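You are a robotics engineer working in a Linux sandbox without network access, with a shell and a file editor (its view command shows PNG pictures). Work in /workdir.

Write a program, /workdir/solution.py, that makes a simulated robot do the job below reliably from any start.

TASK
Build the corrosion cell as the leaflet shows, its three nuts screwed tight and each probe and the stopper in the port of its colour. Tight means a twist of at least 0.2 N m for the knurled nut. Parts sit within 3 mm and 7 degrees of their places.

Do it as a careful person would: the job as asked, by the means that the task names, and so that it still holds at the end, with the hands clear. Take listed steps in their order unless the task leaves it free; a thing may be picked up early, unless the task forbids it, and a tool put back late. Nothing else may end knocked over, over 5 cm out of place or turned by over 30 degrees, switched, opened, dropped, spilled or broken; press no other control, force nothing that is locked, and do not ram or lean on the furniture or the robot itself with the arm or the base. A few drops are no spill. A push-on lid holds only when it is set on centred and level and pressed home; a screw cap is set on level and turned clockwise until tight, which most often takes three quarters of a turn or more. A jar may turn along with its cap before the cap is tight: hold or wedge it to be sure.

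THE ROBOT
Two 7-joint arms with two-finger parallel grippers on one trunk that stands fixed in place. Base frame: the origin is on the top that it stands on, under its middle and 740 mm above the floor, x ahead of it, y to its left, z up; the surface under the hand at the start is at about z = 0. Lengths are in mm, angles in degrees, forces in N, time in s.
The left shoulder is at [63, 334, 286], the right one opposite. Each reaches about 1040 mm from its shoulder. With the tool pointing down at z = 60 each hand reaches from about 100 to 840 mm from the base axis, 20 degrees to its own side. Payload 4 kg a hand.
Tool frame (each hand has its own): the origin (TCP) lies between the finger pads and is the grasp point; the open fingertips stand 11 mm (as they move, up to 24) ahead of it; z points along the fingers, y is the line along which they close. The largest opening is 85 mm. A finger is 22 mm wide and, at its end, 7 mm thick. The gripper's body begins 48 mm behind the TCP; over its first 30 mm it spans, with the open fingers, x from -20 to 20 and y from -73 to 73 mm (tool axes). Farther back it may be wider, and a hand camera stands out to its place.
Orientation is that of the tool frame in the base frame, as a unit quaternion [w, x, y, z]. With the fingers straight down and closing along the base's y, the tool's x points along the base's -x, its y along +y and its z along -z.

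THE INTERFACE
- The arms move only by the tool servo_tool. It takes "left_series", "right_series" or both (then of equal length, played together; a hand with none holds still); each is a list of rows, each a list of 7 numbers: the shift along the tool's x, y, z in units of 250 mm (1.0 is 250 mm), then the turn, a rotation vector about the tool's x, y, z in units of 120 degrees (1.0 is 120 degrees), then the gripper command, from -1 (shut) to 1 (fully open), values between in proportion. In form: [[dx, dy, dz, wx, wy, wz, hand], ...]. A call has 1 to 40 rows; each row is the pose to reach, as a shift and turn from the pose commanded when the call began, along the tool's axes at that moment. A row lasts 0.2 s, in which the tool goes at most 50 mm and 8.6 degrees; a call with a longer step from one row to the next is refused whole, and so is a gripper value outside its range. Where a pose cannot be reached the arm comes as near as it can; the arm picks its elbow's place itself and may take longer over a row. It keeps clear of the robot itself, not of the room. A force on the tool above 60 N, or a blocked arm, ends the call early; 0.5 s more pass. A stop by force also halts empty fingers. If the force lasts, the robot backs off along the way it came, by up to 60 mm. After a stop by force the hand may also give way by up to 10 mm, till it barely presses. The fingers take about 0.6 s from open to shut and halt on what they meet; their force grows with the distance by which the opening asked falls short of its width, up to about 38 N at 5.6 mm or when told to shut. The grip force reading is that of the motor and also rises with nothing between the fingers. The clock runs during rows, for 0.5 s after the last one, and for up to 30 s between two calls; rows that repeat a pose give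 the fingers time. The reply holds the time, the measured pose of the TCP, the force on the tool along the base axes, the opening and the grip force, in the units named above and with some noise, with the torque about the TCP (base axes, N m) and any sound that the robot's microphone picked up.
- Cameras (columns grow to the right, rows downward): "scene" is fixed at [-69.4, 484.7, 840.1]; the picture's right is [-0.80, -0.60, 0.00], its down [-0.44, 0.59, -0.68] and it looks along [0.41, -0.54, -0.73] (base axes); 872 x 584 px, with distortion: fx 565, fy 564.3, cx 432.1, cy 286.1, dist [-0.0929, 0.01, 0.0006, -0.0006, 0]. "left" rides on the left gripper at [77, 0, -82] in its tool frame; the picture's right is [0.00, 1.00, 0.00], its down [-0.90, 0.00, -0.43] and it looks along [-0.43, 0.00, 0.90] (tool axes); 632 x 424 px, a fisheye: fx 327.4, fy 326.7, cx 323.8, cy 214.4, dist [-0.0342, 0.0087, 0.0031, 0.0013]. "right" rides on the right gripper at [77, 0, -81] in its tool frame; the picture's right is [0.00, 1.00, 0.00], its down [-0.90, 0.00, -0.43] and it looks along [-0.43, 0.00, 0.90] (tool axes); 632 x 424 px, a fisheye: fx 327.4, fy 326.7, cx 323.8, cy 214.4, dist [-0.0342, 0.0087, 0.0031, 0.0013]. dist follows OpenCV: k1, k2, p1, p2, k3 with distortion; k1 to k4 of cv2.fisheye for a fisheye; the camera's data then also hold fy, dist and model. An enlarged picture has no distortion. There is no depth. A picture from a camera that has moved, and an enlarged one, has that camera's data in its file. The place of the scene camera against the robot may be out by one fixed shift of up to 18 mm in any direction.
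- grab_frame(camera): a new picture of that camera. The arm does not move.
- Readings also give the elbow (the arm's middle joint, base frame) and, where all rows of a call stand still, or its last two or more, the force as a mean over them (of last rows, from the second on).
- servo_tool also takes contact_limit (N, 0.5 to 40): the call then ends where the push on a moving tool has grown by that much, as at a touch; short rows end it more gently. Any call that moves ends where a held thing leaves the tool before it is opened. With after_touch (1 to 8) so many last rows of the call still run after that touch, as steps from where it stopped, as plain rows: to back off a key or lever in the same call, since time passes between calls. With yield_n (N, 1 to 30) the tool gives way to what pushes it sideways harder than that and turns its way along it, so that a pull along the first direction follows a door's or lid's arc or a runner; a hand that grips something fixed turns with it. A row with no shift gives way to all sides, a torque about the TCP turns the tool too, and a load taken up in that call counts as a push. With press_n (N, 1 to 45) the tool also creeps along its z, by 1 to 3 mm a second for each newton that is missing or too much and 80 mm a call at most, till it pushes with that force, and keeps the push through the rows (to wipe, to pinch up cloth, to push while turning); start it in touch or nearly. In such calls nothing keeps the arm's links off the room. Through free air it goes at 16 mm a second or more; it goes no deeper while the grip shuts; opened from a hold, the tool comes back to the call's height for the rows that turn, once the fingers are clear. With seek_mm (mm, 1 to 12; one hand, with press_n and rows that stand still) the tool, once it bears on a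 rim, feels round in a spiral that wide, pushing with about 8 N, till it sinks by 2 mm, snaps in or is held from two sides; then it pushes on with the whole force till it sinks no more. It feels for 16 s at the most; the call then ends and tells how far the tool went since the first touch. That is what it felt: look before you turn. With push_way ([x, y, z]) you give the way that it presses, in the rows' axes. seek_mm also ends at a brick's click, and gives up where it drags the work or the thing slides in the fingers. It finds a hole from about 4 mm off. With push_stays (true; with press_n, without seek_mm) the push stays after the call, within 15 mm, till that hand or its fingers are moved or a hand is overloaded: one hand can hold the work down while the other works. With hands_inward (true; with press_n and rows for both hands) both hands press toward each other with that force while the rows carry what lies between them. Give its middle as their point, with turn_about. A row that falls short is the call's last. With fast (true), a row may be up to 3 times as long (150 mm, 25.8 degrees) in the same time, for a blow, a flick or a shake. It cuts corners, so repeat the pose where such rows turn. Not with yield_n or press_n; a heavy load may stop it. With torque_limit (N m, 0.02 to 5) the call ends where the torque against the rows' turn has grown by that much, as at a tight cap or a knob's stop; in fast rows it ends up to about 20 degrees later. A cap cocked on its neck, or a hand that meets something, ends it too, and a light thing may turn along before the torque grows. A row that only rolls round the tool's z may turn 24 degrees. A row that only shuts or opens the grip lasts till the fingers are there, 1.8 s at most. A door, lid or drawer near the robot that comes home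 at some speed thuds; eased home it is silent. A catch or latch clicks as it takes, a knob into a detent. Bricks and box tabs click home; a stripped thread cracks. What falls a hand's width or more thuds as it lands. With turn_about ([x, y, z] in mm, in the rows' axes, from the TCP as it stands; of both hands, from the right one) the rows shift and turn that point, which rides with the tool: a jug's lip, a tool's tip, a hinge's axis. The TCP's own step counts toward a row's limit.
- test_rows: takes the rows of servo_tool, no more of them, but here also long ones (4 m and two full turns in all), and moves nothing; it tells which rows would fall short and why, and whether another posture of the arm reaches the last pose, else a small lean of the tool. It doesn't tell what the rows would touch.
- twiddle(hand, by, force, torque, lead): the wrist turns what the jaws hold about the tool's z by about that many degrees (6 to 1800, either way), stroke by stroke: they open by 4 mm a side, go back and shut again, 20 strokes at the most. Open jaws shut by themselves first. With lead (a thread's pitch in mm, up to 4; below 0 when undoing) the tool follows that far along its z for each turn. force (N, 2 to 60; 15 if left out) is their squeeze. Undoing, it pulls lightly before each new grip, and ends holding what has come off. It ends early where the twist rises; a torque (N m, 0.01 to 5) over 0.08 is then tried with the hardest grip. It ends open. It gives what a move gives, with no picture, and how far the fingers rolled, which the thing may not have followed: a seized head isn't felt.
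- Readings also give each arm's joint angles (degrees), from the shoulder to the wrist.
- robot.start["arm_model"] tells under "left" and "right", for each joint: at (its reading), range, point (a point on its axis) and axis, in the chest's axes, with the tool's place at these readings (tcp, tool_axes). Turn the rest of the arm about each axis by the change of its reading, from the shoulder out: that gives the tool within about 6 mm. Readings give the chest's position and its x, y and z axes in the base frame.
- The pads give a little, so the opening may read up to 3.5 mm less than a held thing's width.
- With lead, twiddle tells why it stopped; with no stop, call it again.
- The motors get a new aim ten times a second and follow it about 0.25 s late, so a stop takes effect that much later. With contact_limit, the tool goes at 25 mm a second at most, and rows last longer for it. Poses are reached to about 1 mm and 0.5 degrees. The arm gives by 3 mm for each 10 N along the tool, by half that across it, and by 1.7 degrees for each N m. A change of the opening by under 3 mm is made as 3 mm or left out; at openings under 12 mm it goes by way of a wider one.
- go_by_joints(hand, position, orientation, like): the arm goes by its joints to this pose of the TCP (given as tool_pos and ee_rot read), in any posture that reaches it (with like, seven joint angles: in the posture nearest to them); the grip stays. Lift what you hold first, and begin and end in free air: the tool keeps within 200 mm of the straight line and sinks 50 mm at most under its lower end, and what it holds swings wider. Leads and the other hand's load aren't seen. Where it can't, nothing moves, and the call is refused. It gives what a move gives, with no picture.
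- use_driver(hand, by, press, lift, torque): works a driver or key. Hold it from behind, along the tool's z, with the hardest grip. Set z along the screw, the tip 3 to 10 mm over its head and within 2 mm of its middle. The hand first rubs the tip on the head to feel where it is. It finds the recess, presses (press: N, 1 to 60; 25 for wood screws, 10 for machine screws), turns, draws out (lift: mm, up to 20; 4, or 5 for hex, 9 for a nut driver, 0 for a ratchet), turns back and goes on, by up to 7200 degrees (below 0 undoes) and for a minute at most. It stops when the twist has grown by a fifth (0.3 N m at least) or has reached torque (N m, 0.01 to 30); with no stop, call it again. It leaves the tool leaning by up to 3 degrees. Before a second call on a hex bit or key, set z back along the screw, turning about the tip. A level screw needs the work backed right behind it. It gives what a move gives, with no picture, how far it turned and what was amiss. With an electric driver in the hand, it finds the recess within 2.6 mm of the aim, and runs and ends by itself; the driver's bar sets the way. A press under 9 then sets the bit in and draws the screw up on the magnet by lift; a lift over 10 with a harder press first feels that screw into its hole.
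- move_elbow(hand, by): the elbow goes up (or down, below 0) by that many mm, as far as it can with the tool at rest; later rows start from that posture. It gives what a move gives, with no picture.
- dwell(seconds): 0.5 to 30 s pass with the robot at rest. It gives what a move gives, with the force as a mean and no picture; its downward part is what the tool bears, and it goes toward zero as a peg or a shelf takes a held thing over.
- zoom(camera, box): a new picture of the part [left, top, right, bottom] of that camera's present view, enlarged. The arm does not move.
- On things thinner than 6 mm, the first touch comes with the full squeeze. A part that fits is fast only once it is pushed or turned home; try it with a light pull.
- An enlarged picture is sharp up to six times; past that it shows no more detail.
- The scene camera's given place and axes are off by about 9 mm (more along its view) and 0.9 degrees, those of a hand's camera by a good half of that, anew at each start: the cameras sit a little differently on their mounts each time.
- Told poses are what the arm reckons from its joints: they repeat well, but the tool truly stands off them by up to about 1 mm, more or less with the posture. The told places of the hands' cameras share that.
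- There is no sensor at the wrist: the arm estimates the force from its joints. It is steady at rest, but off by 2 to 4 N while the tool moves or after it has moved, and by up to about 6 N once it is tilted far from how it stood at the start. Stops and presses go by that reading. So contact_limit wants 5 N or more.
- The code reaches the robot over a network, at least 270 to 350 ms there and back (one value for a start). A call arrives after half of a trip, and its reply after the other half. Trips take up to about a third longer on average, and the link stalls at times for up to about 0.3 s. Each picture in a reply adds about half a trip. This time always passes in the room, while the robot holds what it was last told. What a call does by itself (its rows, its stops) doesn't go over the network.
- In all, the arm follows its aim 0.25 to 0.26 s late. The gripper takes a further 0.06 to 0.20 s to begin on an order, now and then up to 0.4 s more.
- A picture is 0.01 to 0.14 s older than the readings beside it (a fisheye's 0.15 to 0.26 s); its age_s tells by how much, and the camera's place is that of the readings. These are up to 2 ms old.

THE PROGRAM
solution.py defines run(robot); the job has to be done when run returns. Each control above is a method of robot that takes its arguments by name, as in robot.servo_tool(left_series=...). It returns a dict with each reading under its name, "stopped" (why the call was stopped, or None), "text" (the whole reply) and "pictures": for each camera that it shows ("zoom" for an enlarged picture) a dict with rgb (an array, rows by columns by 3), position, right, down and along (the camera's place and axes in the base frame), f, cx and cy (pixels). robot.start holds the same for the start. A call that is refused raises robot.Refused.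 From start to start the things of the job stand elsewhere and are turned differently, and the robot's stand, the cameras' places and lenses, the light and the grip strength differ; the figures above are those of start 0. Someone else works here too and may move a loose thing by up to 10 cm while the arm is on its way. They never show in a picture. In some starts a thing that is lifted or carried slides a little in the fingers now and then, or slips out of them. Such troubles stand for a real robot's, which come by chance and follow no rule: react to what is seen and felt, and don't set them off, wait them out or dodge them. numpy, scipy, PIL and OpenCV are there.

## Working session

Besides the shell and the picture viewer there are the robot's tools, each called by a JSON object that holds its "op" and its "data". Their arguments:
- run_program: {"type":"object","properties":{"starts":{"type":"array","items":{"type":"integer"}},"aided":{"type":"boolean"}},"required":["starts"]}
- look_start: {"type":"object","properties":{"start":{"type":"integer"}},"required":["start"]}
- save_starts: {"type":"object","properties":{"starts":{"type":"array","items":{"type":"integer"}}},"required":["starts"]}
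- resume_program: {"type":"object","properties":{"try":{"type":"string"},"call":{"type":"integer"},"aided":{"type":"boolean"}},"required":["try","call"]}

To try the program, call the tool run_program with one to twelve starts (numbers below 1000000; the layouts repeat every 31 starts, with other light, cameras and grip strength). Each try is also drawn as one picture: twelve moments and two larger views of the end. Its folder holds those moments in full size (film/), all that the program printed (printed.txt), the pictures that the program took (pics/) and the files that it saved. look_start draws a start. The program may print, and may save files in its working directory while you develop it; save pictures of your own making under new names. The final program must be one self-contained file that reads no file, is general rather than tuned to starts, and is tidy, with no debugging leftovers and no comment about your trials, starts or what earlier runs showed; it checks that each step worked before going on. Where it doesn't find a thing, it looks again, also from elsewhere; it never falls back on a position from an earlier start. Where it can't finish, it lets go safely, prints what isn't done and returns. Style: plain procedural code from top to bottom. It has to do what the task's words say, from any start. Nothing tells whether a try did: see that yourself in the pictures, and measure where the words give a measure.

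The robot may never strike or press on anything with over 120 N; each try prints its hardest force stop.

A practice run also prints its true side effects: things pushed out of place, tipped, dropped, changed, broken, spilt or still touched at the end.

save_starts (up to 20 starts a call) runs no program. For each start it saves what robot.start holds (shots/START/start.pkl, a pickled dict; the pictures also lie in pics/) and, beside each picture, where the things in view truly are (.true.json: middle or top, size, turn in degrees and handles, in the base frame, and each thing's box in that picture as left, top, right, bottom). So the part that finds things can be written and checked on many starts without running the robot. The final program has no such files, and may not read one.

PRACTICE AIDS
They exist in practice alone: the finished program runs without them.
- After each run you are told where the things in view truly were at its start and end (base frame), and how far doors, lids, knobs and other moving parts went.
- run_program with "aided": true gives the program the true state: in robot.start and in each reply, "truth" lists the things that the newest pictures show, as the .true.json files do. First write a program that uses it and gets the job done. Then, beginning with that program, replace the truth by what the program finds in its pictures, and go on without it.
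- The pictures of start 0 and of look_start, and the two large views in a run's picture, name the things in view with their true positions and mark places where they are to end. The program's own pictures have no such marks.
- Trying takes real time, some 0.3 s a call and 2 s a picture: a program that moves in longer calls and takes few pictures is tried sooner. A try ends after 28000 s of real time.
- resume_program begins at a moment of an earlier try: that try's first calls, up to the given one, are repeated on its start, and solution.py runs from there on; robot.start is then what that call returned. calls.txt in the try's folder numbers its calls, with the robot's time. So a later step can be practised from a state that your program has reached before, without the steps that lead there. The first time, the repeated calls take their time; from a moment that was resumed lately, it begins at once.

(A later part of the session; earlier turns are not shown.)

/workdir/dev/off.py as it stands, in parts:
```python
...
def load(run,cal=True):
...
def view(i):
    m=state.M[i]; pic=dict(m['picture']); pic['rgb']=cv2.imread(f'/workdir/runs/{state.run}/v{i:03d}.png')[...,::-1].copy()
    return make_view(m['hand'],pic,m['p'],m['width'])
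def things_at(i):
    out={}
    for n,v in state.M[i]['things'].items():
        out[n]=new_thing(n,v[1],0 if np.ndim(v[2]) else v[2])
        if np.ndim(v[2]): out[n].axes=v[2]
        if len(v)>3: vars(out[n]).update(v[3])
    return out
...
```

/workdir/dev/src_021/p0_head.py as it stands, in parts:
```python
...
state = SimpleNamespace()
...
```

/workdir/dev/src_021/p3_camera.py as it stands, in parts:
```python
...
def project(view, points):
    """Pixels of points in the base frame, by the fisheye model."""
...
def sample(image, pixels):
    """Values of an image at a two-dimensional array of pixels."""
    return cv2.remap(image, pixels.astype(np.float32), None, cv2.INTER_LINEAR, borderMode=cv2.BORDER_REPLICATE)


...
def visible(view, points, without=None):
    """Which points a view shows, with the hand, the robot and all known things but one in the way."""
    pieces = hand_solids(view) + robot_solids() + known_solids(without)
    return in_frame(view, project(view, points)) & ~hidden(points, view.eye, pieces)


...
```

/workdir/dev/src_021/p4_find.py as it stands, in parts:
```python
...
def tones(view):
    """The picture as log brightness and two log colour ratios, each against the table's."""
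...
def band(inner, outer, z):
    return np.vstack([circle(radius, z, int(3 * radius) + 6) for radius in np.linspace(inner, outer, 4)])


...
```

{"op": "run_program", "data": {"starts": [160,163,164,165,166,168,171,172,173,174,159,161], "aided": true}}

```text
start 160: the program ran to its end; ended at 1678 s after 716 calls; force stops 0; side effects: none; picture: runs/021_start160/film.png
truly, at the start (base frame, mm): cell base middle [296.0, 93.0, 61.0], turned -89.0 degrees; polished sample disc middle [362.0, 513.0, 7.0], turned 15.0 degrees; masking cap middle [241.0, 496.0, 6.0], turned 146.0 degrees; cell tube middle [43.0, 150.0, 40.0], turned 179.0 degrees; cell lid middle [504.0, 347.0, 15.0], turned 108.0 degrees; graphite electrode middle [344.0, -56.0, 84.0], turned -177.0 degrees; graphite electrode middle [297.0, -158.0, 84.0], turned -177.0 degrees; gas tube middle [295.0, -108.0, 82.0], turned -177.0 degrees; temperature probe middle [349.0, -156.0, 88.0], turned -177.0 degrees; port stopper middle [293.0, -58.0, 105.0], turned -177.0 degrees; reference electrode middle [347.0, -106.0, 72.0], turned -177.0 degrees; knurled nut middle [219.0, -221.0, 8.0], turned 27.0 degrees; knurled nut middle [442.0, 38.0, 8.0], turned 91.0 degrees; knurled nut middle [194.0, -58.0, 8.0], turned -141.0 degrees; electrode holder middle [321.0, -107.0, 50.0], turned -87.0 degrees; leaflet middle [595.0, -74.0, 133.0], turned -87.0 degrees
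truly, at the end (base frame, mm): cell base middle [296.0, 93.0, 61.0], turned -90.0 degrees; masking cap middle [297.0, 93.0, 25.0], turned 101.0 degrees; cell tube middle [296.0, 94.0, 54.0], turned 161.0 degrees; cell lid middle [305.0, 93.0, 109.0], turned -90.0 degrees; graphite electrode middle [307.0, 128.0, 87.0], turned -98.0 degrees; graphite electrode middle [308.0, 59.0, 87.0], turned -136.0 degrees; gas tube middle [333.0, 93.0, 86.0], turned -117.0 degrees; temperature probe middle [268.0, 114.0, 91.0], turned -172.0 degrees; port stopper middle [268.0, 72.0, 109.0], turned 152.0 degrees; reference electrode middle [297.0, 94.0, 95.0], turned -167.0 degrees; knurled nut middle [272.0, 158.0, 112.0], turned 84.0 degrees; knurled nut middle [365.0, 93.0, 112.0], turned 53.0 degrees; knurled nut middle [273.0, 28.0, 112.0], turned -64.0 degrees; steel coupon middle [309.0, -665.0, 116.0], turned -89.0 degrees; steel coupon middle [370.0, -664.0, 116.0], turned -91.0 degrees; steel coupon middle [249.0, -664.0, 116.0], turned -89.0 degrees

start 163: the program ran to its end; ended at 1634 s after 670 calls; force stops 0; side effects: none; picture: runs/021_start163/film.png
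truly, at the start (base frame, mm): cell base middle [298.0, -13.0, 61.0], turned -85.0 degrees; polished sample disc middle [199.0, 343.0, 7.0], turned -21.0 degrees; masking cap middle [366.0, 256.0, 6.0], turned 76.0 degrees; cell tube middle [209.0, 208.0, 40.0], turned -41.0 degrees; cell lid middle [499.0, 289.0, 15.0], turned 99.0 degrees; graphite electrode middle [392.0, -164.0, 84.0], turned 176.0 degrees; graphite electrode middle [334.0, -260.0, 84.0], turned 176.0 degrees; gas tube middle [337.0, -210.0, 82.0], turned 176.0 degrees; temperature probe middle [385.0, -263.0, 88.0], turned 176.0 degrees; port stopper middle [340.0, -160.0, 105.0], turned 176.0 degrees; reference electrode middle [389.0, -213.0, 72.0], turned 176.0 degrees; knurled nut middle [154.0, -18.0, 8.0], turned 23.0 degrees; knurled nut middle [426.0, -77.0, 8.0], turned 91.0 degrees; knurled nut middle [314.0, -373.0, 8.0], turned -13.0 degrees; electrode holder middle [363.0, -212.0, 50.0], turned -94.0 degrees; leaflet middle [567.0, -136.0, 133.0], turned -93.0 degrees
truly, at the end (base frame, mm): cell base middle [298.0, -13.0, 61.0], turned -85.0 degrees; masking cap middle [298.0, -13.0, 25.0], turned 36.0 degrees; cell tube middle [299.0, -13.0, 54.0], turned -70.0 degrees; cell lid middle [307.0, -13.0, 109.0], turned -85.0 degrees; graphite electrode middle [307.0, 22.0, 87.0], turned -94.0 degrees; graphite electrode middle [312.0, -47.0, 87.0], turned -134.0 degrees; gas tube middle [335.0, -10.0, 86.0], turned 157.0 degrees; temperature probe middle [268.0, 6.0, 91.0], turned -34.0 degrees; port stopper middle [272.0, -37.0, 109.0], turned 166.0 degrees; reference electrode middle [299.0, -13.0, 95.0], turned -174.0 degrees; knurled nut middle [367.0, -7.0, 112.0],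 turned 71.0 degrees; knurled nut middle [280.0, -80.0, 112.0], turned 83.0 degrees; knurled nut middle [269.0, 49.0, 112.0], turned 89.0 degrees; steel coupon middle [308.0, -765.0, 116.0], turned -89.0 degrees; steel coupon middle [370.0, -764.0, 116.0], turned -91.0 degrees; steel coupon middle [249.0, -764.0, 116.0], turned -89.0 degrees

start 164: the program ran to its end; ended at 1668 s after 701 calls; force stops 0; side effects: none; picture: runs/021_start164/film.png
truly, at the start (base frame, mm): cell base middle [283.0, -1.0, 61.0], turned 177.0 degrees; polished sample disc middle [233.0, 148.0, 7.0], turned -86.0 degrees; masking cap middle [131.0, 138.0, 6.0], turned -67.0 degrees; cell tube middle [331.0, 264.0, 40.0], turned -22.0 degrees; cell lid middle [524.0, 249.0, 15.0], turned 91.0 degrees; graphite electrode middle [387.0, -218.0, 84.0], turned 176.0 degrees; graphite electrode middle [329.0, -315.0, 84.0], turned 176.0 degrees; gas tube middle [332.0, -265.0, 82.0], turned 176.0 degrees; temperature probe middle [381.0, -318.0, 88.0], turned 176.0 degrees; port stopper middle [335.0, -215.0, 105.0], turned 176.0 degrees; reference electrode middle [384.0, -268.0, 72.0], turned 176.0 degrees; knurled nut middle [405.0, 146.0, 8.0], turned -27.0 degrees; knurled nut middle [426.0, -98.0, 8.0], turned 134.0 degrees; knurled nut middle [249.0, -317.0, 8.0], turned 72.0 degrees; electrode holder middle [358.0, -267.0, 50.0], turned -94.0 degrees; leaflet middle [564.0, -104.0, 133.0], turned -88.0 degrees
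truly, at the end (base frame, mm): cell base middle [283.0, -1.0, 61.0], turned 177.0 degrees; masking cap middle [283.0, -1.0, 25.0], turned -87.0 degrees; cell tube middle [284.0, -2.0, 54.0], turned -21.0 degrees; cell lid middle [283.0, -10.0, 109.0], turned 177.0 degrees; graphite electrode middle [317.0, -14.0, 87.0], turned 177.0 degrees; graphite electrode middle [249.0, -11.0, 87.0], turned 136.0 degrees; gas tube middle [281.0, -37.0, 86.0], turned -104.0 degrees; temperature probe middle [306.0, 27.0, 91.0], turned -134.0 degrees; port stopper middle [264.0, 29.0, 109.0], turned -136.0 degrees; reference electrode middle [283.0, -1.0, 95.0], turned -164.0 degrees; knurled nut middle [280.0, -70.0, 112.0], turned -82.0 degrees; knurled nut middle [349.0, 19.0, 112.0], turned 109.0 degrees; knurled nut middle [220.0, 26.0, 112.0], turned 134.0 degrees; steel coupon middle [308.0, -765.0, 116.0], turned -89.0 degrees; steel coupon middle [370.0, -764.0, 116.0], turned -91.0 degrees; steel coupon middle [249.0, -764.0, 116.0], turned -89.0 degrees

start 165: the program ran to its end; ended at 1898 s after 786 calls; force stops 0; side effects: none; picture: runs/021_start165/film.png
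truly, at the start (base frame, mm): cell base middle [279.0, -41.0, 61.0], turned 176.0 degrees; polished sample disc middle [42.0, 202.0, 7.0], turned -112.0 degrees; masking cap middle [282.0, 282.0, 6.0], turned -135.0 degrees; cell tube middle [228.0, 165.0, 40.0], turned 12.0 degrees; cell lid middle [429.0, 210.0, 15.0], turned -90.0 degrees; graphite electrode middle [250.0, -224.0, 84.0], turned -161.0 degrees; graphite electrode middle [234.0, -336.0, 84.0], turned -161.0 degrees; gas tube middle [217.0, -288.0, 82.0], turned -161.0 degrees; temperature probe middle [283.0, -319.0, 88.0], turned -161.0 degrees; port stopper middle [201.0, -241.0, 105.0], turned -161.0 degrees; reference electrode middle [266.0, -271.0, 72.0], turned -161.0 degrees; knurled nut middle [126.0, -87.0, 8.0], turned -40.0 degrees; knurled nut middle [442.0, -72.0, 8.0], turned -98.0 degrees; knurled nut middle [453.0, -212.0, 8.0], turned -118.0 degrees; leaflet middle [604.0, -115.0, 133.0], turned -90.0 degrees; electrode holder middle [242.0, -280.0, 50.0], turned -71.0 degrees
truly, at the end (base frame, mm): cell base middle [279.0, -41.0, 61.0], turned 176.0 degrees; masking cap middle [278.0, -40.0, 25.0], turned 113.0 degrees; cell tube middle [279.0, -41.0, 54.0], turned -7.0 degrees; cell lid middle [278.0, -48.0, 109.0], turned 176.0 degrees; graphite electrode middle [244.0, -49.0, 87.0], turned -52.0 degrees; graphite electrode middle [312.0, -53.0, 87.0], turned -141.0 degrees; gas tube middle [276.0, -76.0, 86.0], turned 139.0 degrees; temperature probe middle [302.0, -12.0, 91.0], turned -142.0 degrees; port stopper middle [260.0, -9.0, 109.0], turned -141.0 degrees; reference electrode middle [279.0, -40.0, 95.0], turned 168.0 degrees; knurled nut middle [216.0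, -13.0, 112.0], turned -84.0 degrees; knurled nut middle [274.0, -109.0, 112.0], turned -148.0 degrees; knurled nut middle [345.0, -21.0, 112.0], turned -134.0 degrees; steel coupon middle [309.0, -765.0, 116.0], turned -89.0 degrees; steel coupon middle [370.0, -764.0, 116.0], turned -91.0 degrees; steel coupon middle [249.0, -764.0, 116.0], turned -89.0 degrees

start 166: the program ran to its end; ended at 2391 s after 953 calls; force stops 0; side effects: none; picture: runs/021_start166/film.png
truly, at the start (base frame, mm): cell base middle [235.0, 211.0, 61.0], turned -66.0 degrees; polished sample disc middle [276.0, 564.0, 7.0], turned -126.0 degrees; masking cap middle [320.0, 381.0, 6.0], turned -164.0 degrees; cell tube middle [137.0, 534.0, 40.0], turned -91.0 degrees; cell lid middle [487.0, 392.0, 15.0], turned -76.0 degrees; graphite electrode middle [318.0, 22.0, 84.0], turned 158.0 degrees; graphite electrode middle [232.0, -51.0, 84.0], turned 158.0 degrees; gas tube middle [251.0, -5.0, 82.0], turned 158.0 degrees; temperature probe middle [281.0, -70.0, 88.0], turned 158.0 degrees; port stopper middle [270.0, 42.0, 105.0], turned 158.0 degrees; reference electrode middle [299.0, -24.0, 72.0], turned 158.0 degrees; knurled nut middle [371.0, -158.0, 8.0], turned -123.0 degrees; knurled nut middle [205.0, -171.0, 8.0], turned -27.0 degrees; knurled nut middle [99.0, -127.0, 8.0], turned -120.0 degrees; electrode holder middle [275.0, -14.0, 50.0], turned -112.0 degrees; leaflet middle [596.0, -20.0, 133.0], turned -86.0 degrees
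truly, at the end (base frame, mm): cell base middle [235.0, 212.0, 61.0], turned -66.0 degrees; masking cap middle [236.0, 211.0, 25.0], turned -161.0 degrees; cell tube middle [235.0, 211.0, 54.0], turned 160.0 degrees; cell lid middle [243.0, 215.0, 109.0], turned -66.0 degrees; graphite electrode middle [259.0, 185.0, 87.0], turned -91.0 degrees; graphite electrode middle [231.0, 247.0, 87.0], turned -121.0 degrees; gas tube middle [268.0, 226.0, 86.0], turned 119.0 degrees; temperature probe middle [200.0, 219.0, 91.0], turned 39.0 degrees; port stopper middle [217.0, 181.0, 109.0], turned 168.0 degrees; reference electrode middle [235.0, 212.0, 95.0], turned -161.0 degrees; knurled nut middle [298.0, 240.0, 112.0], turned -109.0 degrees; knurled nut middle [187.0, 261.0, 112.0], turned -21.0 degrees; knurled nut middle [240.0, 143.0, 112.0], turned -84.0 degrees; steel coupon middle [309.0, -615.0, 116.0], turned -89.0 degrees; steel coupon middle [370.0, -614.0, 116.0], turned -91.0 degrees; steel coupon middle [249.0, -614.0, 116.0], turned -89.0 degrees

start 168: the program ran to its end; ended at 2040 s after 817 calls; force stops 0; side effects: none; picture: runs/021_start168/film.png
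truly, at the start (base frame, mm): cell base middle [376.0, 10.0, 61.0], turned 75.0 degrees; polished sample disc middle [264.0, 240.0, 7.0], turned 172.0 degrees; masking cap middle [200.0, 117.0, 6.0], turned 88.0 degrees; cell tube middle [248.0, 343.0, 40.0], turned -99.0 degrees; cell lid middle [466.0, 302.0, 15.0], turned 118.0 degrees; graphite electrode middle [421.0, -161.0, 84.0], turned 169.0 degrees; graphite electrode middle [351.0, -249.0, 84.0], turned 169.0 degrees; gas tube middle [361.0, -200.0, 82.0], turned 169.0 degrees; temperature probe middle [402.0, -259.0, 88.0], turned 169.0 degrees; port stopper middle [370.0, -151.0, 105.0], turned 169.0 degrees; reference electrode middle [412.0, -210.0, 72.0], turned 169.0 degrees; knurled nut middle [226.0, 27.0, 8.0], turned 10.0 degrees; knurled nut middle [89.0, -218.0, 8.0], turned -157.0 degrees; knurled nut middle [370.0, -380.0, 8.0], turned -13.0 degrees; electrode holder middle [386.0, -205.0, 50.0], turned -101.0 degrees; leaflet middle [602.0, -98.0, 133.0], turned -90.0 degrees
truly, at the end (base frame, mm): cell base middle [376.0, 11.0, 61.0], turned 75.0 degrees; masking cap middle [377.0, 11.0, 25.0], turned 128.0 degrees; cell tube middle [377.0, 10.0, 54.0], turned -29.0 degrees; cell lid middle [368.0, 13.0, 109.0], turned 74.0 degrees; graphite electrode middle [356.0, -19.0, 87.0], turned -122.0 degrees; graphite electrode middle [375.0, 47.0, 87.0], turned -160.0 degrees; gas tube middle [341.0, 20.0, 86.0], turned -153.0 degrees; temperature probe middle [398.0, -17.0, 91.0], turned -56.0 degrees; port stopper middle [410.0, 23.0, 109.0], turned 139.0 degrees; reference electrode middle [376.0, 11.0, 95.0], turned 179.0 degrees; knurled nut middle [381.0, -58.0, 112.0], turned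 -104.0 degrees; knurled nut middle [416.0, 67.0, 112.0], turned 127.0 degrees; knurled nut middle [309.0, 29.0, 112.0], turned 69.0 degrees; steel coupon middle [309.0, -715.0, 116.0], turned -89.0 degrees; steel coupon middle [370.0, -714.0, 116.0], turned -91.0 degrees; steel coupon middle [249.0, -714.0, 116.0], turned -89.0 degrees

start 171: the program ran to its end; ended at 1642 s after 704 calls; force stops 0; side effects: none; picture: runs/021_start171/film.png
truly, at the start (base frame, mm): cell base middle [299.0, 10.0, 61.0], turned -88.0 degrees; polished sample disc middle [109.0, 104.0, 7.0], turned 85.0 degrees; masking cap middle [205.0, 435.0, 6.0], turned -82.0 degrees; cell tube middle [232.0, 262.0, 40.0], turned -166.0 degrees; cell lid middle [454.0, 276.0, 15.0], turned -126.0 degrees; graphite electrode middle [374.0, -140.0, 84.0], turned 177.0 degrees; graphite electrode middle [317.0, -237.0, 84.0], turned 177.0 degrees; gas tube middle [319.0, -187.0, 82.0], turned 177.0 degrees; temperature probe middle [369.0, -240.0, 88.0], turned 177.0 degrees; port stopper middle [322.0, -137.0, 105.0], turned 177.0 degrees; reference electrode middle [371.0, -190.0, 72.0], turned 177.0 degrees; knurled nut middle [387.0, -347.0, 8.0], turned 19.0 degrees; knurled nut middle [251.0, -328.0, 8.0], turned -80.0 degrees; knurled nut middle [459.0, -14.0, 8.0], turned -171.0 degrees; leaflet middle [604.0, -74.0, 133.0], turned -88.0 degrees; electrode holder middle [345.0, -189.0, 50.0], turned -93.0 degrees
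truly, at the end (base frame, mm): cell base middle [299.0, 10.0, 61.0], turned -88.0 degrees; masking cap middle [298.0, 10.0, 25.0], turned -152.0 degrees; cell tube middle [299.0, 10.0, 54.0], turned 163.0 degrees; cell lid middle [308.0, 11.0, 109.0], turned -88.0 degrees; graphite electrode middle [311.0, -23.0, 87.0], turned -93.0 degrees; graphite electrode middle [309.0, 45.0, 87.0], turned -133.0 degrees; gas tube middle [335.0, 12.0, 86.0], turned -123.0 degrees; temperature probe middle [269.0, 31.0, 91.0], turned -33.0 degrees; port stopper middle [271.0, -12.0, 109.0], turned 167.0 degrees; reference electrode middle [299.0, 10.0, 95.0], turned 177.0 degrees; knurled nut middle [368.0, 13.0, 112.0], turned 53.0 degrees; knurled nut middle [278.0, -56.0, 112.0], turned -73.0 degrees; knurled nut middle [273.0, 74.0, 112.0], turned 166.0 degrees; steel coupon middle [309.0, -715.0, 116.0], turned -89.0 degrees; steel coupon middle [370.0, -714.0, 116.0], turned -91.0 degrees; steel coupon middle [249.0, -714.0, 116.0], turned -89.0 degrees

start 172: the program ran to its end; ended at 1697 s after 731 calls; force stops 0; side effects: none; picture: runs/021_start172/film.png
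truly, at the start (base frame, mm): cell base middle [308.0, 95.0, 61.0], turned -99.0 degrees; polished sample disc middle [227.0, 461.0, 7.0], turned -123.0 degrees; masking cap middle [353.0, 458.0, 6.0], turned -111.0 degrees; cell tube middle [225.0, 312.0, 40.0], turned 12.0 degrees; cell lid middle [504.0, 349.0, 15.0], turned 10.0 degrees; graphite electrode middle [328.0, -91.0, 84.0], turned -162.0 degrees; graphite electrode middle [310.0, -202.0, 84.0], turned -162.0 degrees; gas tube middle [294.0, -155.0, 82.0], turned -162.0 degrees; temperature probe middle [359.0, -186.0, 88.0], turned -162.0 degrees; port stopper middle [279.0, -107.0, 105.0], turned -162.0 degrees; reference electrode middle [344.0, -139.0, 72.0], turned -162.0 degrees; knurled nut middle [125.0, 42.0, 8.0], turned -130.0 degrees; knurled nut middle [342.0, -342.0, 8.0], turned 9.0 degrees; knurled nut middle [157.0, -88.0, 8.0], turned 13.0 degrees; electrode holder middle [319.0, -147.0, 50.0], turned -72.0 degrees; leaflet middle [587.0, -74.0, 133.0], turned -84.0 degrees
truly, at the end (base frame, mm): cell base middle [308.0, 96.0, 61.0], turned -99.0 degrees; masking cap middle [308.0, 96.0, 25.0], turned 168.0 degrees; cell tube middle [309.0, 96.0, 54.0], turned 21.0 degrees; cell lid middle [317.0, 95.0, 109.0], turned -100.0 degrees; graphite electrode middle [314.0, 61.0, 87.0], turned -102.0 degrees; graphite electrode middle [326.0, 128.0, 87.0], turned -142.0 degrees; gas tube middle [345.0, 90.0, 86.0], turned -113.0 degrees; temperature probe middle [284.0, 122.0, 91.0], turned -172.0 degrees; port stopper middle [277.0, 81.0, 109.0], turned 158.0 degrees; reference electrode middle [309.0, 96.0, 95.0], turned -172.0 degrees; knurled nut middle [275.0, 36.0, 112.0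], turned 175.0 degrees; knurled nut middle [296.0, 164.0, 112.0], turned 52.0 degrees; knurled nut middle [377.0, 84.0, 112.0], turned -26.0 degrees; steel coupon middle [309.0, -665.0, 116.0], turned -89.0 degrees; steel coupon middle [370.0, -664.0, 116.0], turned -91.0 degrees; steel coupon middle [249.0, -664.0, 116.0], turned -89.0 degrees

start 173: the program ran to its end; ended at 1740 s after 747 calls; force stops 0; side effects: none; picture: runs/021_start173/film.png
truly, at the start (base frame, mm): cell base middle [338.0, -136.0, 61.0], turned 137.0 degrees; polished sample disc middle [115.0, -37.0, 7.0], turned 118.0 degrees; masking cap middle [-55.0, -71.0, 6.0], turned -42.0 degrees; cell tube middle [61.0, -143.0, 40.0], turned 113.0 degrees; cell lid middle [194.0, 108.0, 15.0], turned 79.0 degrees; graphite electrode middle [472.0, -254.0, 84.0], turned -144.0 degrees; graphite electrode middle [488.0, -366.0, 84.0], turned -144.0 degrees; gas tube middle [459.0, -325.0, 82.0], turned -144.0 degrees; temperature probe middle [530.0, -335.0, 88.0], turned -144.0 degrees; port stopper middle [430.0, -284.0, 105.0], turned -144.0 degrees; reference electrode middle [501.0, -295.0, 72.0], turned -144.0 degrees; knurled nut middle [426.0, -451.0, 8.0], turned -132.0 degrees; knurled nut middle [242.0, -264.0, 8.0], turned -40.0 degrees; knurled nut middle [517.0, -203.0, 8.0], turned -51.0 degrees; leaflet middle [586.0, -40.0, 133.0], turned -47.0 degrees; electrode holder middle [480.0, -310.0, 50.0], turned -54.0 degrees
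truly, at the end (base frame, mm): cell base middle [338.0, -136.0, 61.0], turned 137.0 degrees; masking cap middle [338.0, -137.0, 25.0], turned 57.0 degrees; cell tube middle [338.0, -137.0, 54.0], turned 123.0 degrees; cell lid middle [333.0, -143.0, 109.0], turned 137.0 degrees; graphite electrode middle [306.0, -122.0, 87.0], turned 135.0 degrees; graphite electrode middle [356.0, -169.0, 87.0], turned -174.0 degrees; gas tube middle [314.0, -163.0, 86.0], turned -94.0 degrees; temperature probe middle [374.0, -130.0, 91.0], turned -154.0 degrees; port stopper middle [343.0, -101.0, 109.0], turned -4.0 degrees; reference electrode middle [339.0, -137.0, 95.0], turned -104.0 degrees; knurled nut middle [401.0, -164.0, 112.0], turned -127.0 degrees; knurled nut middle [291.0, -187.0, 112.0], turned -61.0 degrees; knurled nut middle [307.0, -75.0, 112.0], turned -77.0 degrees

start 174: the program ran to its end; ended at 1816 s after 741 calls; force stops 0; side effects: none; picture: runs/021_start174/film.png
truly, at the start (base frame, mm): cell base middle [208.0, -33.0, 61.0], turned 24.0 degrees; polished sample disc middle [380.0, 171.0, 7.0], turned -21.0 degrees; masking cap middle [281.0, 355.0, 6.0], turned -34.0 degrees; cell tube middle [205.0, 163.0, 40.0], turned -14.0 degrees; cell lid middle [544.0, 205.0, 15.0], turned 87.0 degrees; graphite electrode middle [444.0, -142.0, 84.0], turned 177.0 degrees; graphite electrode middle [387.0, -239.0, 84.0], turned 177.0 degrees; gas tube middle [390.0, -189.0, 82.0], turned 177.0 degrees; temperature probe middle [439.0, -242.0, 88.0], turned 177.0 degrees; port stopper middle [392.0, -139.0, 105.0], turned 177.0 degrees; reference electrode middle [442.0, -192.0, 72.0], turned 177.0 degrees; knurled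 nut middle [375.0, 106.0, 8.0], turned -26.0 degrees; knurled nut middle [430.0, 10.0, 8.0], turned 140.0 degrees; knurled nut middle [327.0, -416.0, 8.0], turned -48.0 degrees; electrode holder middle [416.0, -191.0, 50.0], turned -93.0 degrees; leaflet middle [593.0, -148.0, 133.0], turned -92.0 degrees
truly, at the end (base frame, mm): cell base middle [208.0, -32.0, 61.0], turned 24.0 degrees; masking cap middle [207.0, -32.0, 25.0], turned -13.0 degrees; cell tube middle [208.0, -33.0, 54.0], turned -53.0 degrees; cell lid middle [204.0, -24.0, 109.0], turned 24.0 degrees; graphite electrode middle [235.0, -8.0, 87.0], turned -163.0 degrees; graphite electrode middle [172.0, -35.0, 87.0], turned 157.0 degrees; gas tube middle [193.0, 2.0, 86.0], turned -93.0 degrees; port stopper middle [239.0, -50.0, 109.0], turned -103.0 degrees; reference electrode middle [207.0, -31.0, 95.0], turned -163.0 degrees; knurled nut middle [180.0, 31.0, 112.0], turned -58.0 degrees; knurled nut middle [158.0, -80.0, 112.0], turned 147.0 degrees; knurled nut middle [276.0, -28.0, 112.0], turned 6.0 degrees; steel coupon middle [308.0, -765.0, 116.0], turned -89.0 degrees; steel coupon middle [370.0, -764.0, 116.0], turned -91.0 degrees; steel coupon middle [249.0, -764.0, 116.0], turned -89.0 degrees; steel coupon middle [309.0, -849.0, 116.0], turned -90.0 degrees

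start 159: the program ran to its end; ended at 307 s after 113 calls; force stops 0; side effects: none; picture: runs/021_start159/film.png
truly, at the start (base frame, mm): cell base middle [310.0, -98.0, 61.0], turned 94.0 degrees; polished sample disc middle [139.0, -64.0, 7.0], turned -139.0 degrees; masking cap middle [292.0, 318.0, 6.0], turned 82.0 degrees; cell tube middle [154.0, 168.0, 40.0], turned 79.0 degrees; cell lid middle [437.0, 105.0, 15.0], turned -3.0 degrees; graphite electrode middle [274.0, -287.0, 84.0], turned -165.0 degrees; graphite electrode middle [250.0, -397.0, 84.0], turned -165.0 degrees; gas tube middle [237.0, -348.0, 82.0], turned -165.0 degrees; temperature probe middle [300.0, -383.0, 88.0], turned -165.0 degrees; port stopper middle [224.0, -300.0, 105.0], turned -165.0 degrees; reference electrode middle [287.0, -335.0, 72.0], turned -165.0 degrees; knurled nut middle [414.0, -345.0, 8.0], turned -17.0 degrees; knurled nut middle [98.0, -197.0, 8.0], turned -44.0 degrees; knurled nut middle [154.0, -356.0, 8.0], turned -30.0 degrees; leaflet middle [583.0, -252.0, 133.0], turned -92.0 degrees; electrode holder middle [262.0, -342.0, 50.0], turned -75.0 degrees
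truly, at the end (base frame, mm): cell base middle [310.0, -98.0, 61.0], turned 94.0 degrees; polished sample disc middle [139.0, -64.0, 7.0], turned -139.0 degrees; masking cap middle [292.0, 318.0, 6.0], turned 82.0 degrees; cell tube middle [154.0, 168.0, 40.0], turned 79.0 degrees; cell lid middle [437.0, 105.0, 15.0], turned -3.0 degrees; graphite electrode middle [274.0, -287.0, 84.0], turned -165.0 degrees; graphite electrode middle [250.0, -397.0, 84.0], turned -165.0 degrees; gas tube middle [237.0, -348.0, 82.0], turned -165.0 degrees; temperature probe middle [300.0, -383.0, 88.0], turned -165.0 degrees; port stopper middle [224.0, -300.0, 105.0], turned -165.0 degrees; reference electrode middle [287.0, -335.0, 72.0], turned -165.0 degrees; knurled nut middle [414.0, -345.0, 8.0], turned -17.0 degrees; knurled nut middle [98.0, -197.0, 8.0], turned -44.0 degrees; knurled nut middle [154.0, -356.0, 8.0], turned -30.0 degrees; electrode holder middle [262.0, -342.0, 50.0], turned -75.0 degrees; steel coupon middle [309.0, -865.0, 116.0], turned -89.0 degrees
Stopped: not found: lid. Not done: disc, cap, tube, lid, nuts, reference electrode, first graphite electrode, second graphite electrode, port stopper, temperature probe, gas tube.

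start 161: the program ran to its end; ended at 1620 s after 701 calls; force stops 0; side effects: none; picture: runs/021_start161/film.png
truly, at the start (base frame, mm): cell base middle [249.0, 68.0, 61.0], turned 154.0 degrees; polished sample disc middle [451.0, 182.0, 7.0], turned 43.0 degrees; masking cap middle [56.0, 430.0, 6.0], turned 38.0 degrees; cell tube middle [291.0, 423.0, 40.0], turned -87.0 degrees; cell lid middle [490.0, 373.0, 15.0], turned 108.0 degrees; graphite electrode middle [348.0, -130.0, 84.0], turned 161.0 degrees; graphite electrode middle [266.0, -208.0, 84.0], turned 161.0 degrees; gas tube middle [283.0, -161.0, 82.0], turned 161.0 degrees; temperature probe middle [315.0, -225.0, 88.0], turned 161.0 degrees; port stopper middle [299.0, -113.0, 105.0], turned 161.0 degrees; reference electrode middle [332.0, -178.0, 72.0], turned 161.0 degrees; knurled nut middle [467.0, -127.0, 8.0], turned -136.0 degrees; knurled nut middle [422.0, 64.0, 8.0], turned -132.0 degrees; knurled nut middle [181.0, -164.0, 8.0], turned 111.0 degrees; leaflet middle [604.0, -15.0, 133.0], turned -90.0 degrees; electrode holder middle [307.0, -169.0, 50.0], turned -109.0 degrees
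truly, at the end (base frame, mm): cell base middle [249.0, 68.0, 61.0], turned 154.0 degrees; masking cap middle [248.0, 68.0, 25.0], turned -130.0 degrees; cell tube middle [249.0, 68.0, 54.0], turned 122.0 degrees; cell lid middle [246.0, 60.0, 109.0], turned 154.0 degrees; graphite electrode middle [215.0, 73.0, 87.0], turned 151.0 degrees; graphite electrode middle [276.0, 43.0, 87.0], turned -163.0 degrees; gas tube middle [235.0, 36.0, 86.0], turned -179.0 degrees; temperature probe middle [282.0, 85.0, 91.0], turned -120.0 degrees; port stopper middle [243.0, 103.0, 109.0], turned -160.0 degrees; reference electrode middle [250.0, 68.0, 95.0], turned -166.0 degrees; knurled nut middle [201.0, 118.0, 112.0], turned -145.0 degrees; knurled nut middle [219.0, 6.0, 112.0], turned 152.0 degrees; knurled nut middle [318.0, 61.0, 112.0], turned -148.0 degrees; steel coupon middle [309.0, -665.0, 116.0], turned -89.0 degrees; steel coupon middle [370.0, -664.0, 116.0], turned -91.0 degrees; steel coupon middle [249.0, -664.0, 116.0], turned -89.0 degrees
```

```bash
cd /workdir && python3 dev/sum.py $(ls runs | grep ^021_) | cut -c1-400; grep -E "candidate (lid|base|holder|leaflet)|mount" runs/021_start159/log.txt | cut -c1-200; tail -12 runs/021_start174/log.txt | cut -c1-250; ls runs/021_start159 | head -80 | tr '\n' ' '
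```

```text
021_start159 grip 0.2 |  

021_start160 grip 27.7 | 271:SLIP(over cap at [318.7, 278.3, 83.4]) 276:find_again cap T0.8 F1.1 F1.7 T0.2 T1.0 1135:jump(nut@turned [-0.1, 0.0, 2.9] 0.81) T2.9 T0.3 T0.8 T2.9 T0.2 T1.0 T2.9 1500:low(probe@over 0.25) 

021_start161 grip 42.6 | 506:touch third nut [-0.05, 0.51, 10.76] SEEK F2.3 683:touch first nut [0.24, 0.23, 10.45] SEEK F1.9 848:touch second nut [-0.05, -0.09, 9.44] SEEK 974:jump(nut@turned [-0.0, 0.1, 3.2] 0.67) F3.3 T1.0 T1.5 T1.3 T1.5 T1.3 T1.1 T1.5 T1.4 T1.2 1332:jump(probe@over [0.1, -0.0, -2.9] 0.7) 

021_start163 grip 29.4 | F2.3 771:jump(nut@turned [0.0, 0.1, 2.8] 0.69) F3.3 821:touch first nut [-0.76, 0.74, 10.37] SEEK 943:jump(nut@turned [-0.1, -0.1, 2.5] 0.71) F2.9 T1.5 T2.0 F2.5 F2.0 T1.6 T1.8 T2.2 T1.8 T1.9 1556:low(probe@enter 0.37) 

021_start164 grip 44.4 | 309:low(tube@take45 0.07) 311:find_again tube F1.0 T1.4 F2.1 T0.8 T1.2 T1.6 T1.3 T1.5 T1.4 T1.2 T1.6 T1.5 

021_start165 grip 27.5 | 357:SLIP(over cap at [278.4, -40.7, 109.2]) 361:find_again cap 497:touch cap [0.54, 0.65, 1.83] 604:jump(tube@enter [0.2, -0.1, -6.8] 0.54) F1.8 F1.7 T1.6 T0.4 T-0.1 T1.8 T-0.1 T-0.0 T1.2 T0.4 T0.0 T2.2 1642:low(probe@over 0.37) 1860:low(probe@lifted 0.32) 1872:low(probe@over 0.29) 1877:low(probe@enter 0.3) 

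021_start166 grip 34.7 | 278:SLIP(lifted disc at [234.7, 211.6, 138.5]) 283:find_again disc 556:jump(tube@lifted [0.1, 0.2, -5.4] 0.51) T1.8 846:SLIP(gripped second nut at [206.3, -171.1, 92.5]) 849:find_again second nut F2.4 1226:SLIP(gripped third nut at [99.4, -126.0, 103.1]) 1230:find_again third nut 1347:touch third nut [-0.56, 0.1, 9.66] SEEK F1.8 T1.0 T1.7 T1.3 T1.1 T1.8 T0.6 T1.2 T1.7 T1.3

021_start168 grip 22.5 | 228:SLIP(lifted disc at [358.5, 45.6, 152.5]) 236:find_again disc 514:jump(tube@over [0.1, -0.1, -3.5] 0.54) 648:touch second nut [-0.62, -0.55, 9.25] SEEK F1.5 F2.4 F1.1 T0.9 T0.6 1276:jump(lid@stand [0.8, 2.6, 0.4] 0.95) T1.5 T0.7 T0.9 1411:jump(lid@stand [1.0, 2.5, 0.3] 0.93) T1.7 F1.5 F1.9 1536:jump(lid@stand [1.1, 2.5, 0.2] 0.92) F0.4 T1.1 T0.5 1679:jump(lid@stand [0.

021_start171 grip 38.8 | 346:touch cap [-0.26, -0.63, 1.73] 528:touch first nut [0.44, 0.22, 10.85] SEEK F0.8 T1.2 836:touch third nut [-0.04, 0.47, 10.04] SEEK T0.5 T1.4 T0.7 T-0.3 T1.7 T0.8 T0.0 T1.4 T0.7 T-0.4 1606:low(probe@lifted 0.35) 

021_start172 grip 36.6 | 331:touch cap [0.15, 0.14, 1.56] 500:touch first nut [-0.24, -0.39, 9.92] SEEK T1.9 661:touch third nut [0.3, 0.13, 10.93] SEEK F0.7 F1.3 T1.8 F0.5 T2.2 T2.1 T1.0 T2.3 T1.9 T1.0 T2.1 

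021_start173 grip 25.6 | 562:touch third nut [-0.17, -0.21, 10.06] SEEK F2.5 F2.7 F1.4 T1.9 T1.5 1142:jump(nut@turned [0.0, 0.1, 2.7] 0.78) T2.6 T2.2 T1.6 T2.6 F2.3 T1.5 T2.4 T2.2 

021_start174 grip 34.5 | 295:low(cap@take45 0.03) 297:find_again cap 415:touch cap [-0.15, 0.33, 1.92] F1.2 848:jump(nut@turned [-0.0, -0.1, 2.7] 0.72) T3.1 F1.3 1068:jump(nut@turned [0.1, -0.2, 3.0] 0.68) T3.0 T2.5 T-0.0 T3.3 T2.6 T0.6 T3.1 T2.4 T0.7 1629:find_again port stopper 

base@after:0.87/0.96 base@enter:0.72/0.93 base@lifted:0.98/0.98 base@over:0.85/0.95 base@study:0.80/0.92 cap@after:0.78/0.83 cap@enter:0.76/0.87 cap@lifted:0.65/0.78 cap@over:0.72/0.79 cap@take0:0.83/0.94 cap@take45:0.03/0.94 disc@after:0.63/0.75 disc@enter:0.61/0.78 disc@lifted:0.64/0.84 disc@over:0.63/0.73 disc@take0:0.53/0.80 disc@take45:0.66/0.82 in_port:0.08/1.00 lid@after:0.88/0.95 lid@enter
## 102 87 mount right 0.28 8 [-0.99, 0.65, 4.74, 0.12, -0.0, 0.06, 1.47, 0.99, -1.85]
## 161 133 mount left 0.24 8 [-2.16, 2.04, 0.81, 0.31, -0.17, 0.12, -0.91, 0.67, -0.14]
## 161 180 candidate leaflet [485.45, -249.66, 0.0] -91.58 0.68 0.55
## 161 181 candidate leaflet [489.4, -360.07, 0.0] -90.67 0.39 0.36
## 161 214 candidate base [310.19, -97.74, 0.0] 94.16 0.69 0.88
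## 161 238 candidate holder [261.93, -341.76, 0.0] 105.04 0.52 0.86
   735 servo r [194.9, 0.6, 133.1] F [-1.1, 1.2, 1.2] Tz 0.2 w 16.8 33.7 j [52, 22, -20, 117, 12, 42, 30] {'contact_limit': 8} ["stopped in row 6 (right hand): the force on the tool changed by as much as was asked; the commanded pose now lies on the 
## 1804 2400 touch gas tube [0.69, 0.26, 1.41]
   736 servo r [194.9, 0.6, 133.1] F [-1.2, 1.1, 0.8] Tz 0.2 w 30.5 0.0 j [52, 22, -20, 117, 12, 42, 30]  
   737 servo r [194.9, 0.2, 243.4] F [-0.1, 0.4, -0.3] Tz 0.15 w 30.5 0.0 j [48, 12, -24, 106, 6, 62, 36]  
## 1808 2404 after gas tube
   truth 141 [([193.0, 2.0, 86.0], -93.0, 0, [34.0, 138.0])]
   view 141
## 1809 2406 fit lid [208.35, -31.87, 94.87] [0.17, -0.04, 0.21] 23.47 0.00 0.95
## 1809 2406 in_port gas tube 0.83
   740 servo r [194.4, 0.4, 330.4] F [-0.7, 0.3, -0.9] Tz 0.0 w 30.5 0.0 j [47, 8, -24, 94, 3, 78, 39]  
   741 go_by r [327.6, -555.0, 420.5] F [-0.5, 2.1, 1.0] Tz 0.03 w 30.5 0.1 j [-36, 5, 4, 81, 0, 94, 1]  
## 1816 2409 end
calls.txt film film.png log.txt meta.pkl pics printed.txt solution.py v000.png v001.png v002.png v003.png v004.png v005.png v006.png v007.png v008.png v009.png v010.png v011.png v012.png v013.png v014.png v015.png v016.png v017.png v018.png v019.png v020.png v021.png v022.png v023.png v024.png v025.png v026.png v027.png v028.png v029.png v030.png v031.png v032.png v033.png v034.png v035.png 
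```

View /workdir/runs/021_start174/film.png

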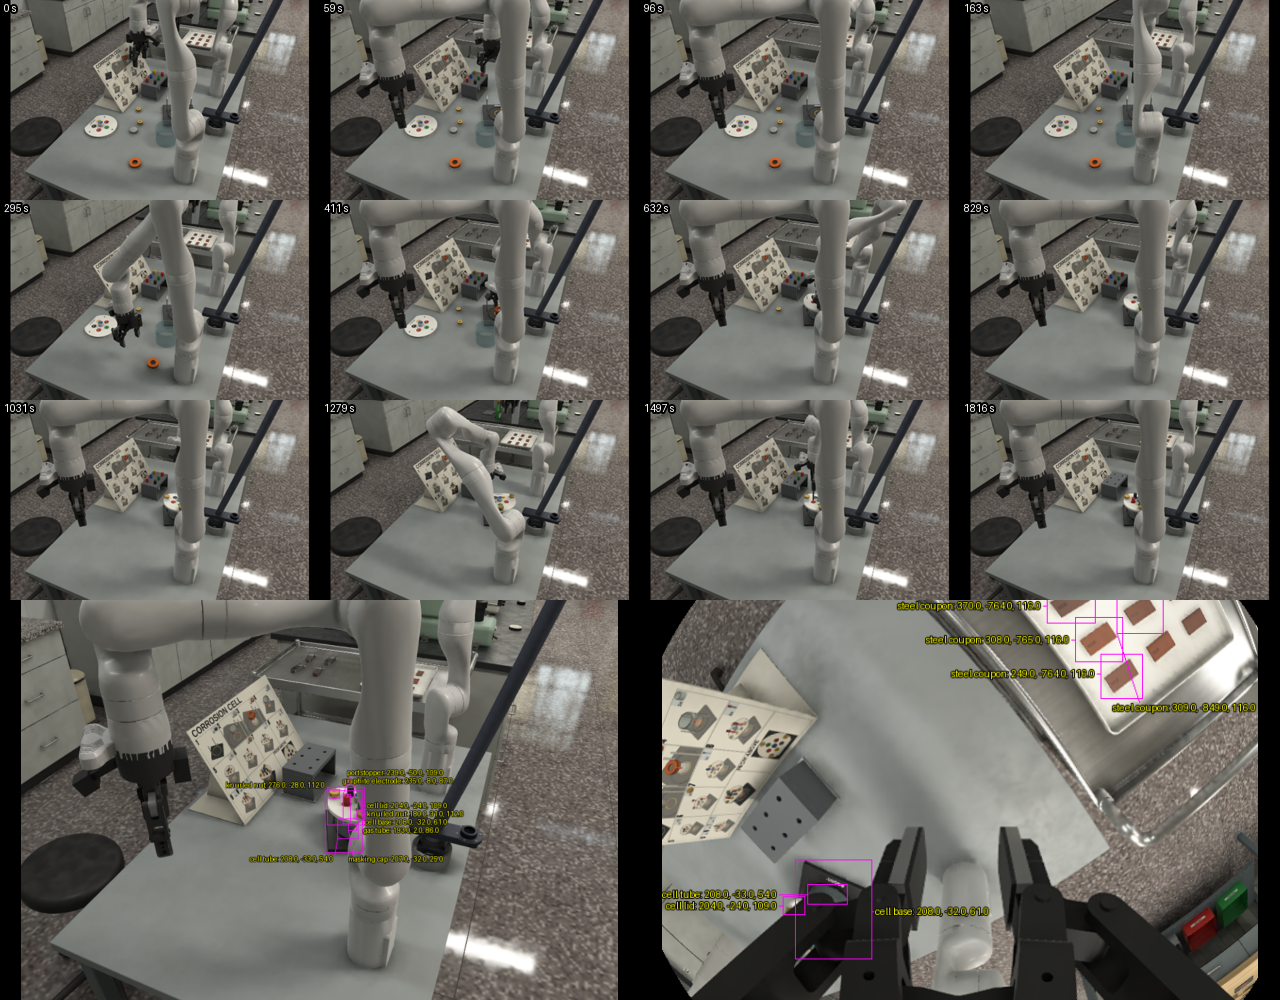

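```bash
cd /workdir && grep -A3 "after temperature" runs/021_start174/log.txt | cut -c1-200; grep -B3 -A28 "find_again port stopper" runs/021_start174/log.txt | cut -c1-190 | grep -v servo | grep -v go_by; cat dev/off.py | cut -c1-220; cat dev/show.py | cut -c1-200; cd dev; cat > t_lid.py <<'EOF'
from off import *
M=load('021_start159')
state.things={n:t for n,t in things_at(max(M) if isinstance(M,dict) else len(M)-1).items()}
print(list(state.things))
for i in range(0,6):
    v=view(i); tn=tones(v); pts=np.array([437,96,0])+band(52,64,10)
    vis=visible(v,pts,'lid'); px=project(v,pts[vis])
    if len(px): print(i,v.hand,vis.mean().round(2),np.median(sample(tn,px[None])[0],axis=0).round(3),np.median(sample(v.rgb,px[None])[0],axis=0),state.table_tone[v.hand].round(2),np.exp(state.table_tone[v.hand][0]))
EOF
python3 t_lid.py
```

```text
## 1752 2350 after temperature probe
   truth 135 [([200.0, -67.0, 91.0], -93.0, 0, [50.0, 133.0])]
   view 135
## 1754 2352 fit lid [208.41, -32.27, 94.38] [-0.3, -0.05, 0.16] 23.38 0.00 0.99
   view 123
## 1629 2257 fit lid [208.49, -32.54, 94.59] [-0.23, -0.03, 0.2] 23.57 0.00 0.94
## 1629 2257 in_port port stopper 0.08
## 1629 2257 find_again port stopper
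## 1637 2261 cal left 330 0
   view 124
## 1644 2265 cal left 330 70
   view 125
## 1655 2272 cal left 330 -70
   view 126
## 1656 2276 candidate port stopper [239.23, -50.72, 104.39] best [238.94, -50.31, 117.39] 0.00 0.54 90
## 1656 2276 candidate port stopper [459.0, -147.0, 100.0] best [459.27, -143.31, 113.0] 0.00 0.32 51
## 1656 2276 candidate port stopper [450.0, -147.0, 116.0] best [448.15, -143.68, 129.0] 0.00 0.37 51
## 1656 2276 candidate port stopper [447.0, -114.0, 116.0] best [444.14, -109.65, 129.0] 0.00 0.38 52
## 1656 2276 candidate port stopper [456.0, -114.0, 100.0] best [457.25, -103.64, 113.0] 0.00 0.34 52
## 1656 2277 candidate port stopper [455.0, -147.0, 108.15] best [472.2, -138.18, 108.15] 90.00 0.46 83
## 1656 2278 candidate port stopper [230.0, -54.0, 112.74] best [238.15, -53.81, 112.74] 90.00 0.36 236
## 1656 2278 candidate port stopper [228.0, -96.0, 30.0] best [224.82, -97.15, 43.0] 0.00 0.33 120
## 1656 2279 candidate port stopper [251.0, -81.0, 22.15] best [251.02, -76.93, 22.15] 90.00 0.40 198
## 1670 2286 cal left 225.54 0
   view 127
## 1679 2291 cal left 225.54 110
   view 128
import sys,time,pickle,os,re
sys.path.insert(0,'/workdir/dev')
for f in ('p0_head.py','p1_motion.py','p2_plan.py','p3_camera.py','p4_find.py'):
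    if os.path.exists('/workdir/src/'+f): exec(compile(open('/workdir/src/'+f).read(),f,'exec'))
from truth import *
from show import tile
np.set_printoptions(precision=2,suppress=True,linewidth=200)
RUNS=['011_start%d'%s for s in (1,2,3,6,7,10,11,12,14,18)]
def note(*a): pass
def load(run,cal=True):
    state.M=pickle.load(open(f'/workdir/runs/{run}/meta.pkl','rb')); state.run=run
    state.mounts={h:np.zeros(6) for h in HANDS}; state.calibrated=dict.fromkeys(HANDS,False); state.things={}; state.table_tone={}
    f=f'/workdir/runs/{run}/mounts.pkl'
    if cal and os.path.exists(f): state.mounts=pickle.load(open(f,'rb')); state.calibrated=dict.fromkeys(HANDS,True)
    elif cal and np.any(state.M[-1]['mount']):
        for m in state.M: state.mounts[m['hand']]=m['mount']
        state.calibrated=dict.fromkeys(HANDS,True)
    return state.M
def view(i):
    m=state.M[i]; pic=dict(m['picture']); pic['rgb']=cv2.imread(f'/workdir/runs/{state.run}/v{i:03d}.png')[...,::-1].copy()
    return make_view(m['hand'],pic,m['p'],m['width'])
def things_at(i):
    out={}
    for n,v in state.M[i]['things'].items():
        out[n]=new_thing(n,v[1],0 if np.ndim(v[2]) else v[2])
        if np.ndim(v[2]): out[n].axes=v[2]
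        if len(v)>3: vars(out[n]).update(v[3])
    return out
def tags(pat): return [i for i,m in enumerate(state.M) if re.search(pat,' '.join(map(str,m['tag'])))]
def draw(v,thing,size=None):
    e=seen_edges(thing,v)[0]; al=outline(thing,thing.axes.T@(v.eye-thing.at)); uv=project(v,on(thing,e[:,:3])); a=project(v,on(thing,al[:,:3]))
    c=(a.min(0)+a.max(0))/2; half=(a.max(0)-a.min(0)).max()/2*1.15+6; size=size or 300; k=size/2/half
    A=np.array([[k,0,size/2-k*c[0]],[0,k,size/2-k*c[1]]]); im=cv2.warpAffine(v.picture['rgb'][...,::-1].copy(),A,(size,size),flags=cv2.INTER_CUBIC)
    for q in uv@A[:,:2].T+A[:,2]: cv2.circle(im,tuple(np.rint(q*16).astype(int)),12,(255,0,255),-1,cv2.LINE_AA,4)
    return im
import pickle,sys,cv2,numpy as np,re
def meta(run): return pickle.load(open(f'/workdir/runs/{run}/meta.pkl','rb'))
def tile(items,cols,crop=None,scale=1.0,out='/workdir/pics/m.png'):
    ims=[]
    for im,label in items:
        if crop: im=im[crop[1]:crop[3],crop[0]:crop[2]]
        im=cv2.resize(im,None,fx=scale,fy=scale,interpolation=cv2.INTER_CUBIC if scale>1 else cv2.INTER_AREA).copy()
        cv2.putText(im,label,(3,12),0,0.42,(0,255,255),1); ims.append(im)
    while len(ims)%cols: ims.append(0*ims[0])
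    cv2.imwrite(out,np.vstack([np.hstack(ims[i:i+cols]) for i in range(0,len(ims),cols)]))
if __name__=='__main__':
    cols,scale=int(sys.argv[1]),float(sys.argv[2]); crop=eval(sys.argv[3]); pat=sys.argv[4]; items=[]
    for run in sys.argv[5:]:
        for i,m in enumerate(meta(run)):
            tag=' '.join(map(str,m['tag']))
            if re.search(pat,f'{i} {tag}'): items.append((cv2.imread(f'/workdir/runs/{run}/v{i:03d}.png'),f'{run[-3:]} {i} {tag}'[:44]))
    print(len(items)); tile(items[:40],cols,crop,scale)
['leaflet', 'base', 'holder', 'cap', 'tube', 'first nut', 'second nut', 'third nut', 'disc', 'reference electrode', 'first graphite electrode', 'second graphite electrode', 'port stopper', 'temperature probe', 'gas tube']
0 left 1.0 [0.34 0.01 0.05] [222.9  222.14 221.88] [ 5.07 -0.01 -0.05] 159.06805
1 right 0.59 [ 0.29 -0.06  0.08] [254.55 254.21 253.15] [ 5.24  0.07 -0.09] 189.58632
2 left 1.0 [0.28 0.01 0.04] [252.09 251.12 250.66] [ 5.24 -0.01 -0.04] 189.53244
3 left 1.0 [0.29 0.01 0.04] [254.52 254.49 254.43] [ 5.25 -0.01 -0.04] 190.30911
4 left 1.0 [0.29 0.01 0.04] [252.32 251.34 250.97] [ 5.24 -0.01 -0.05] 189.48555
5 right 1.0 [ 0.33 -0.05  0.04] [254.61 249.64 238.52] [ 5.19  0.07 -0.09] 178.91599
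```

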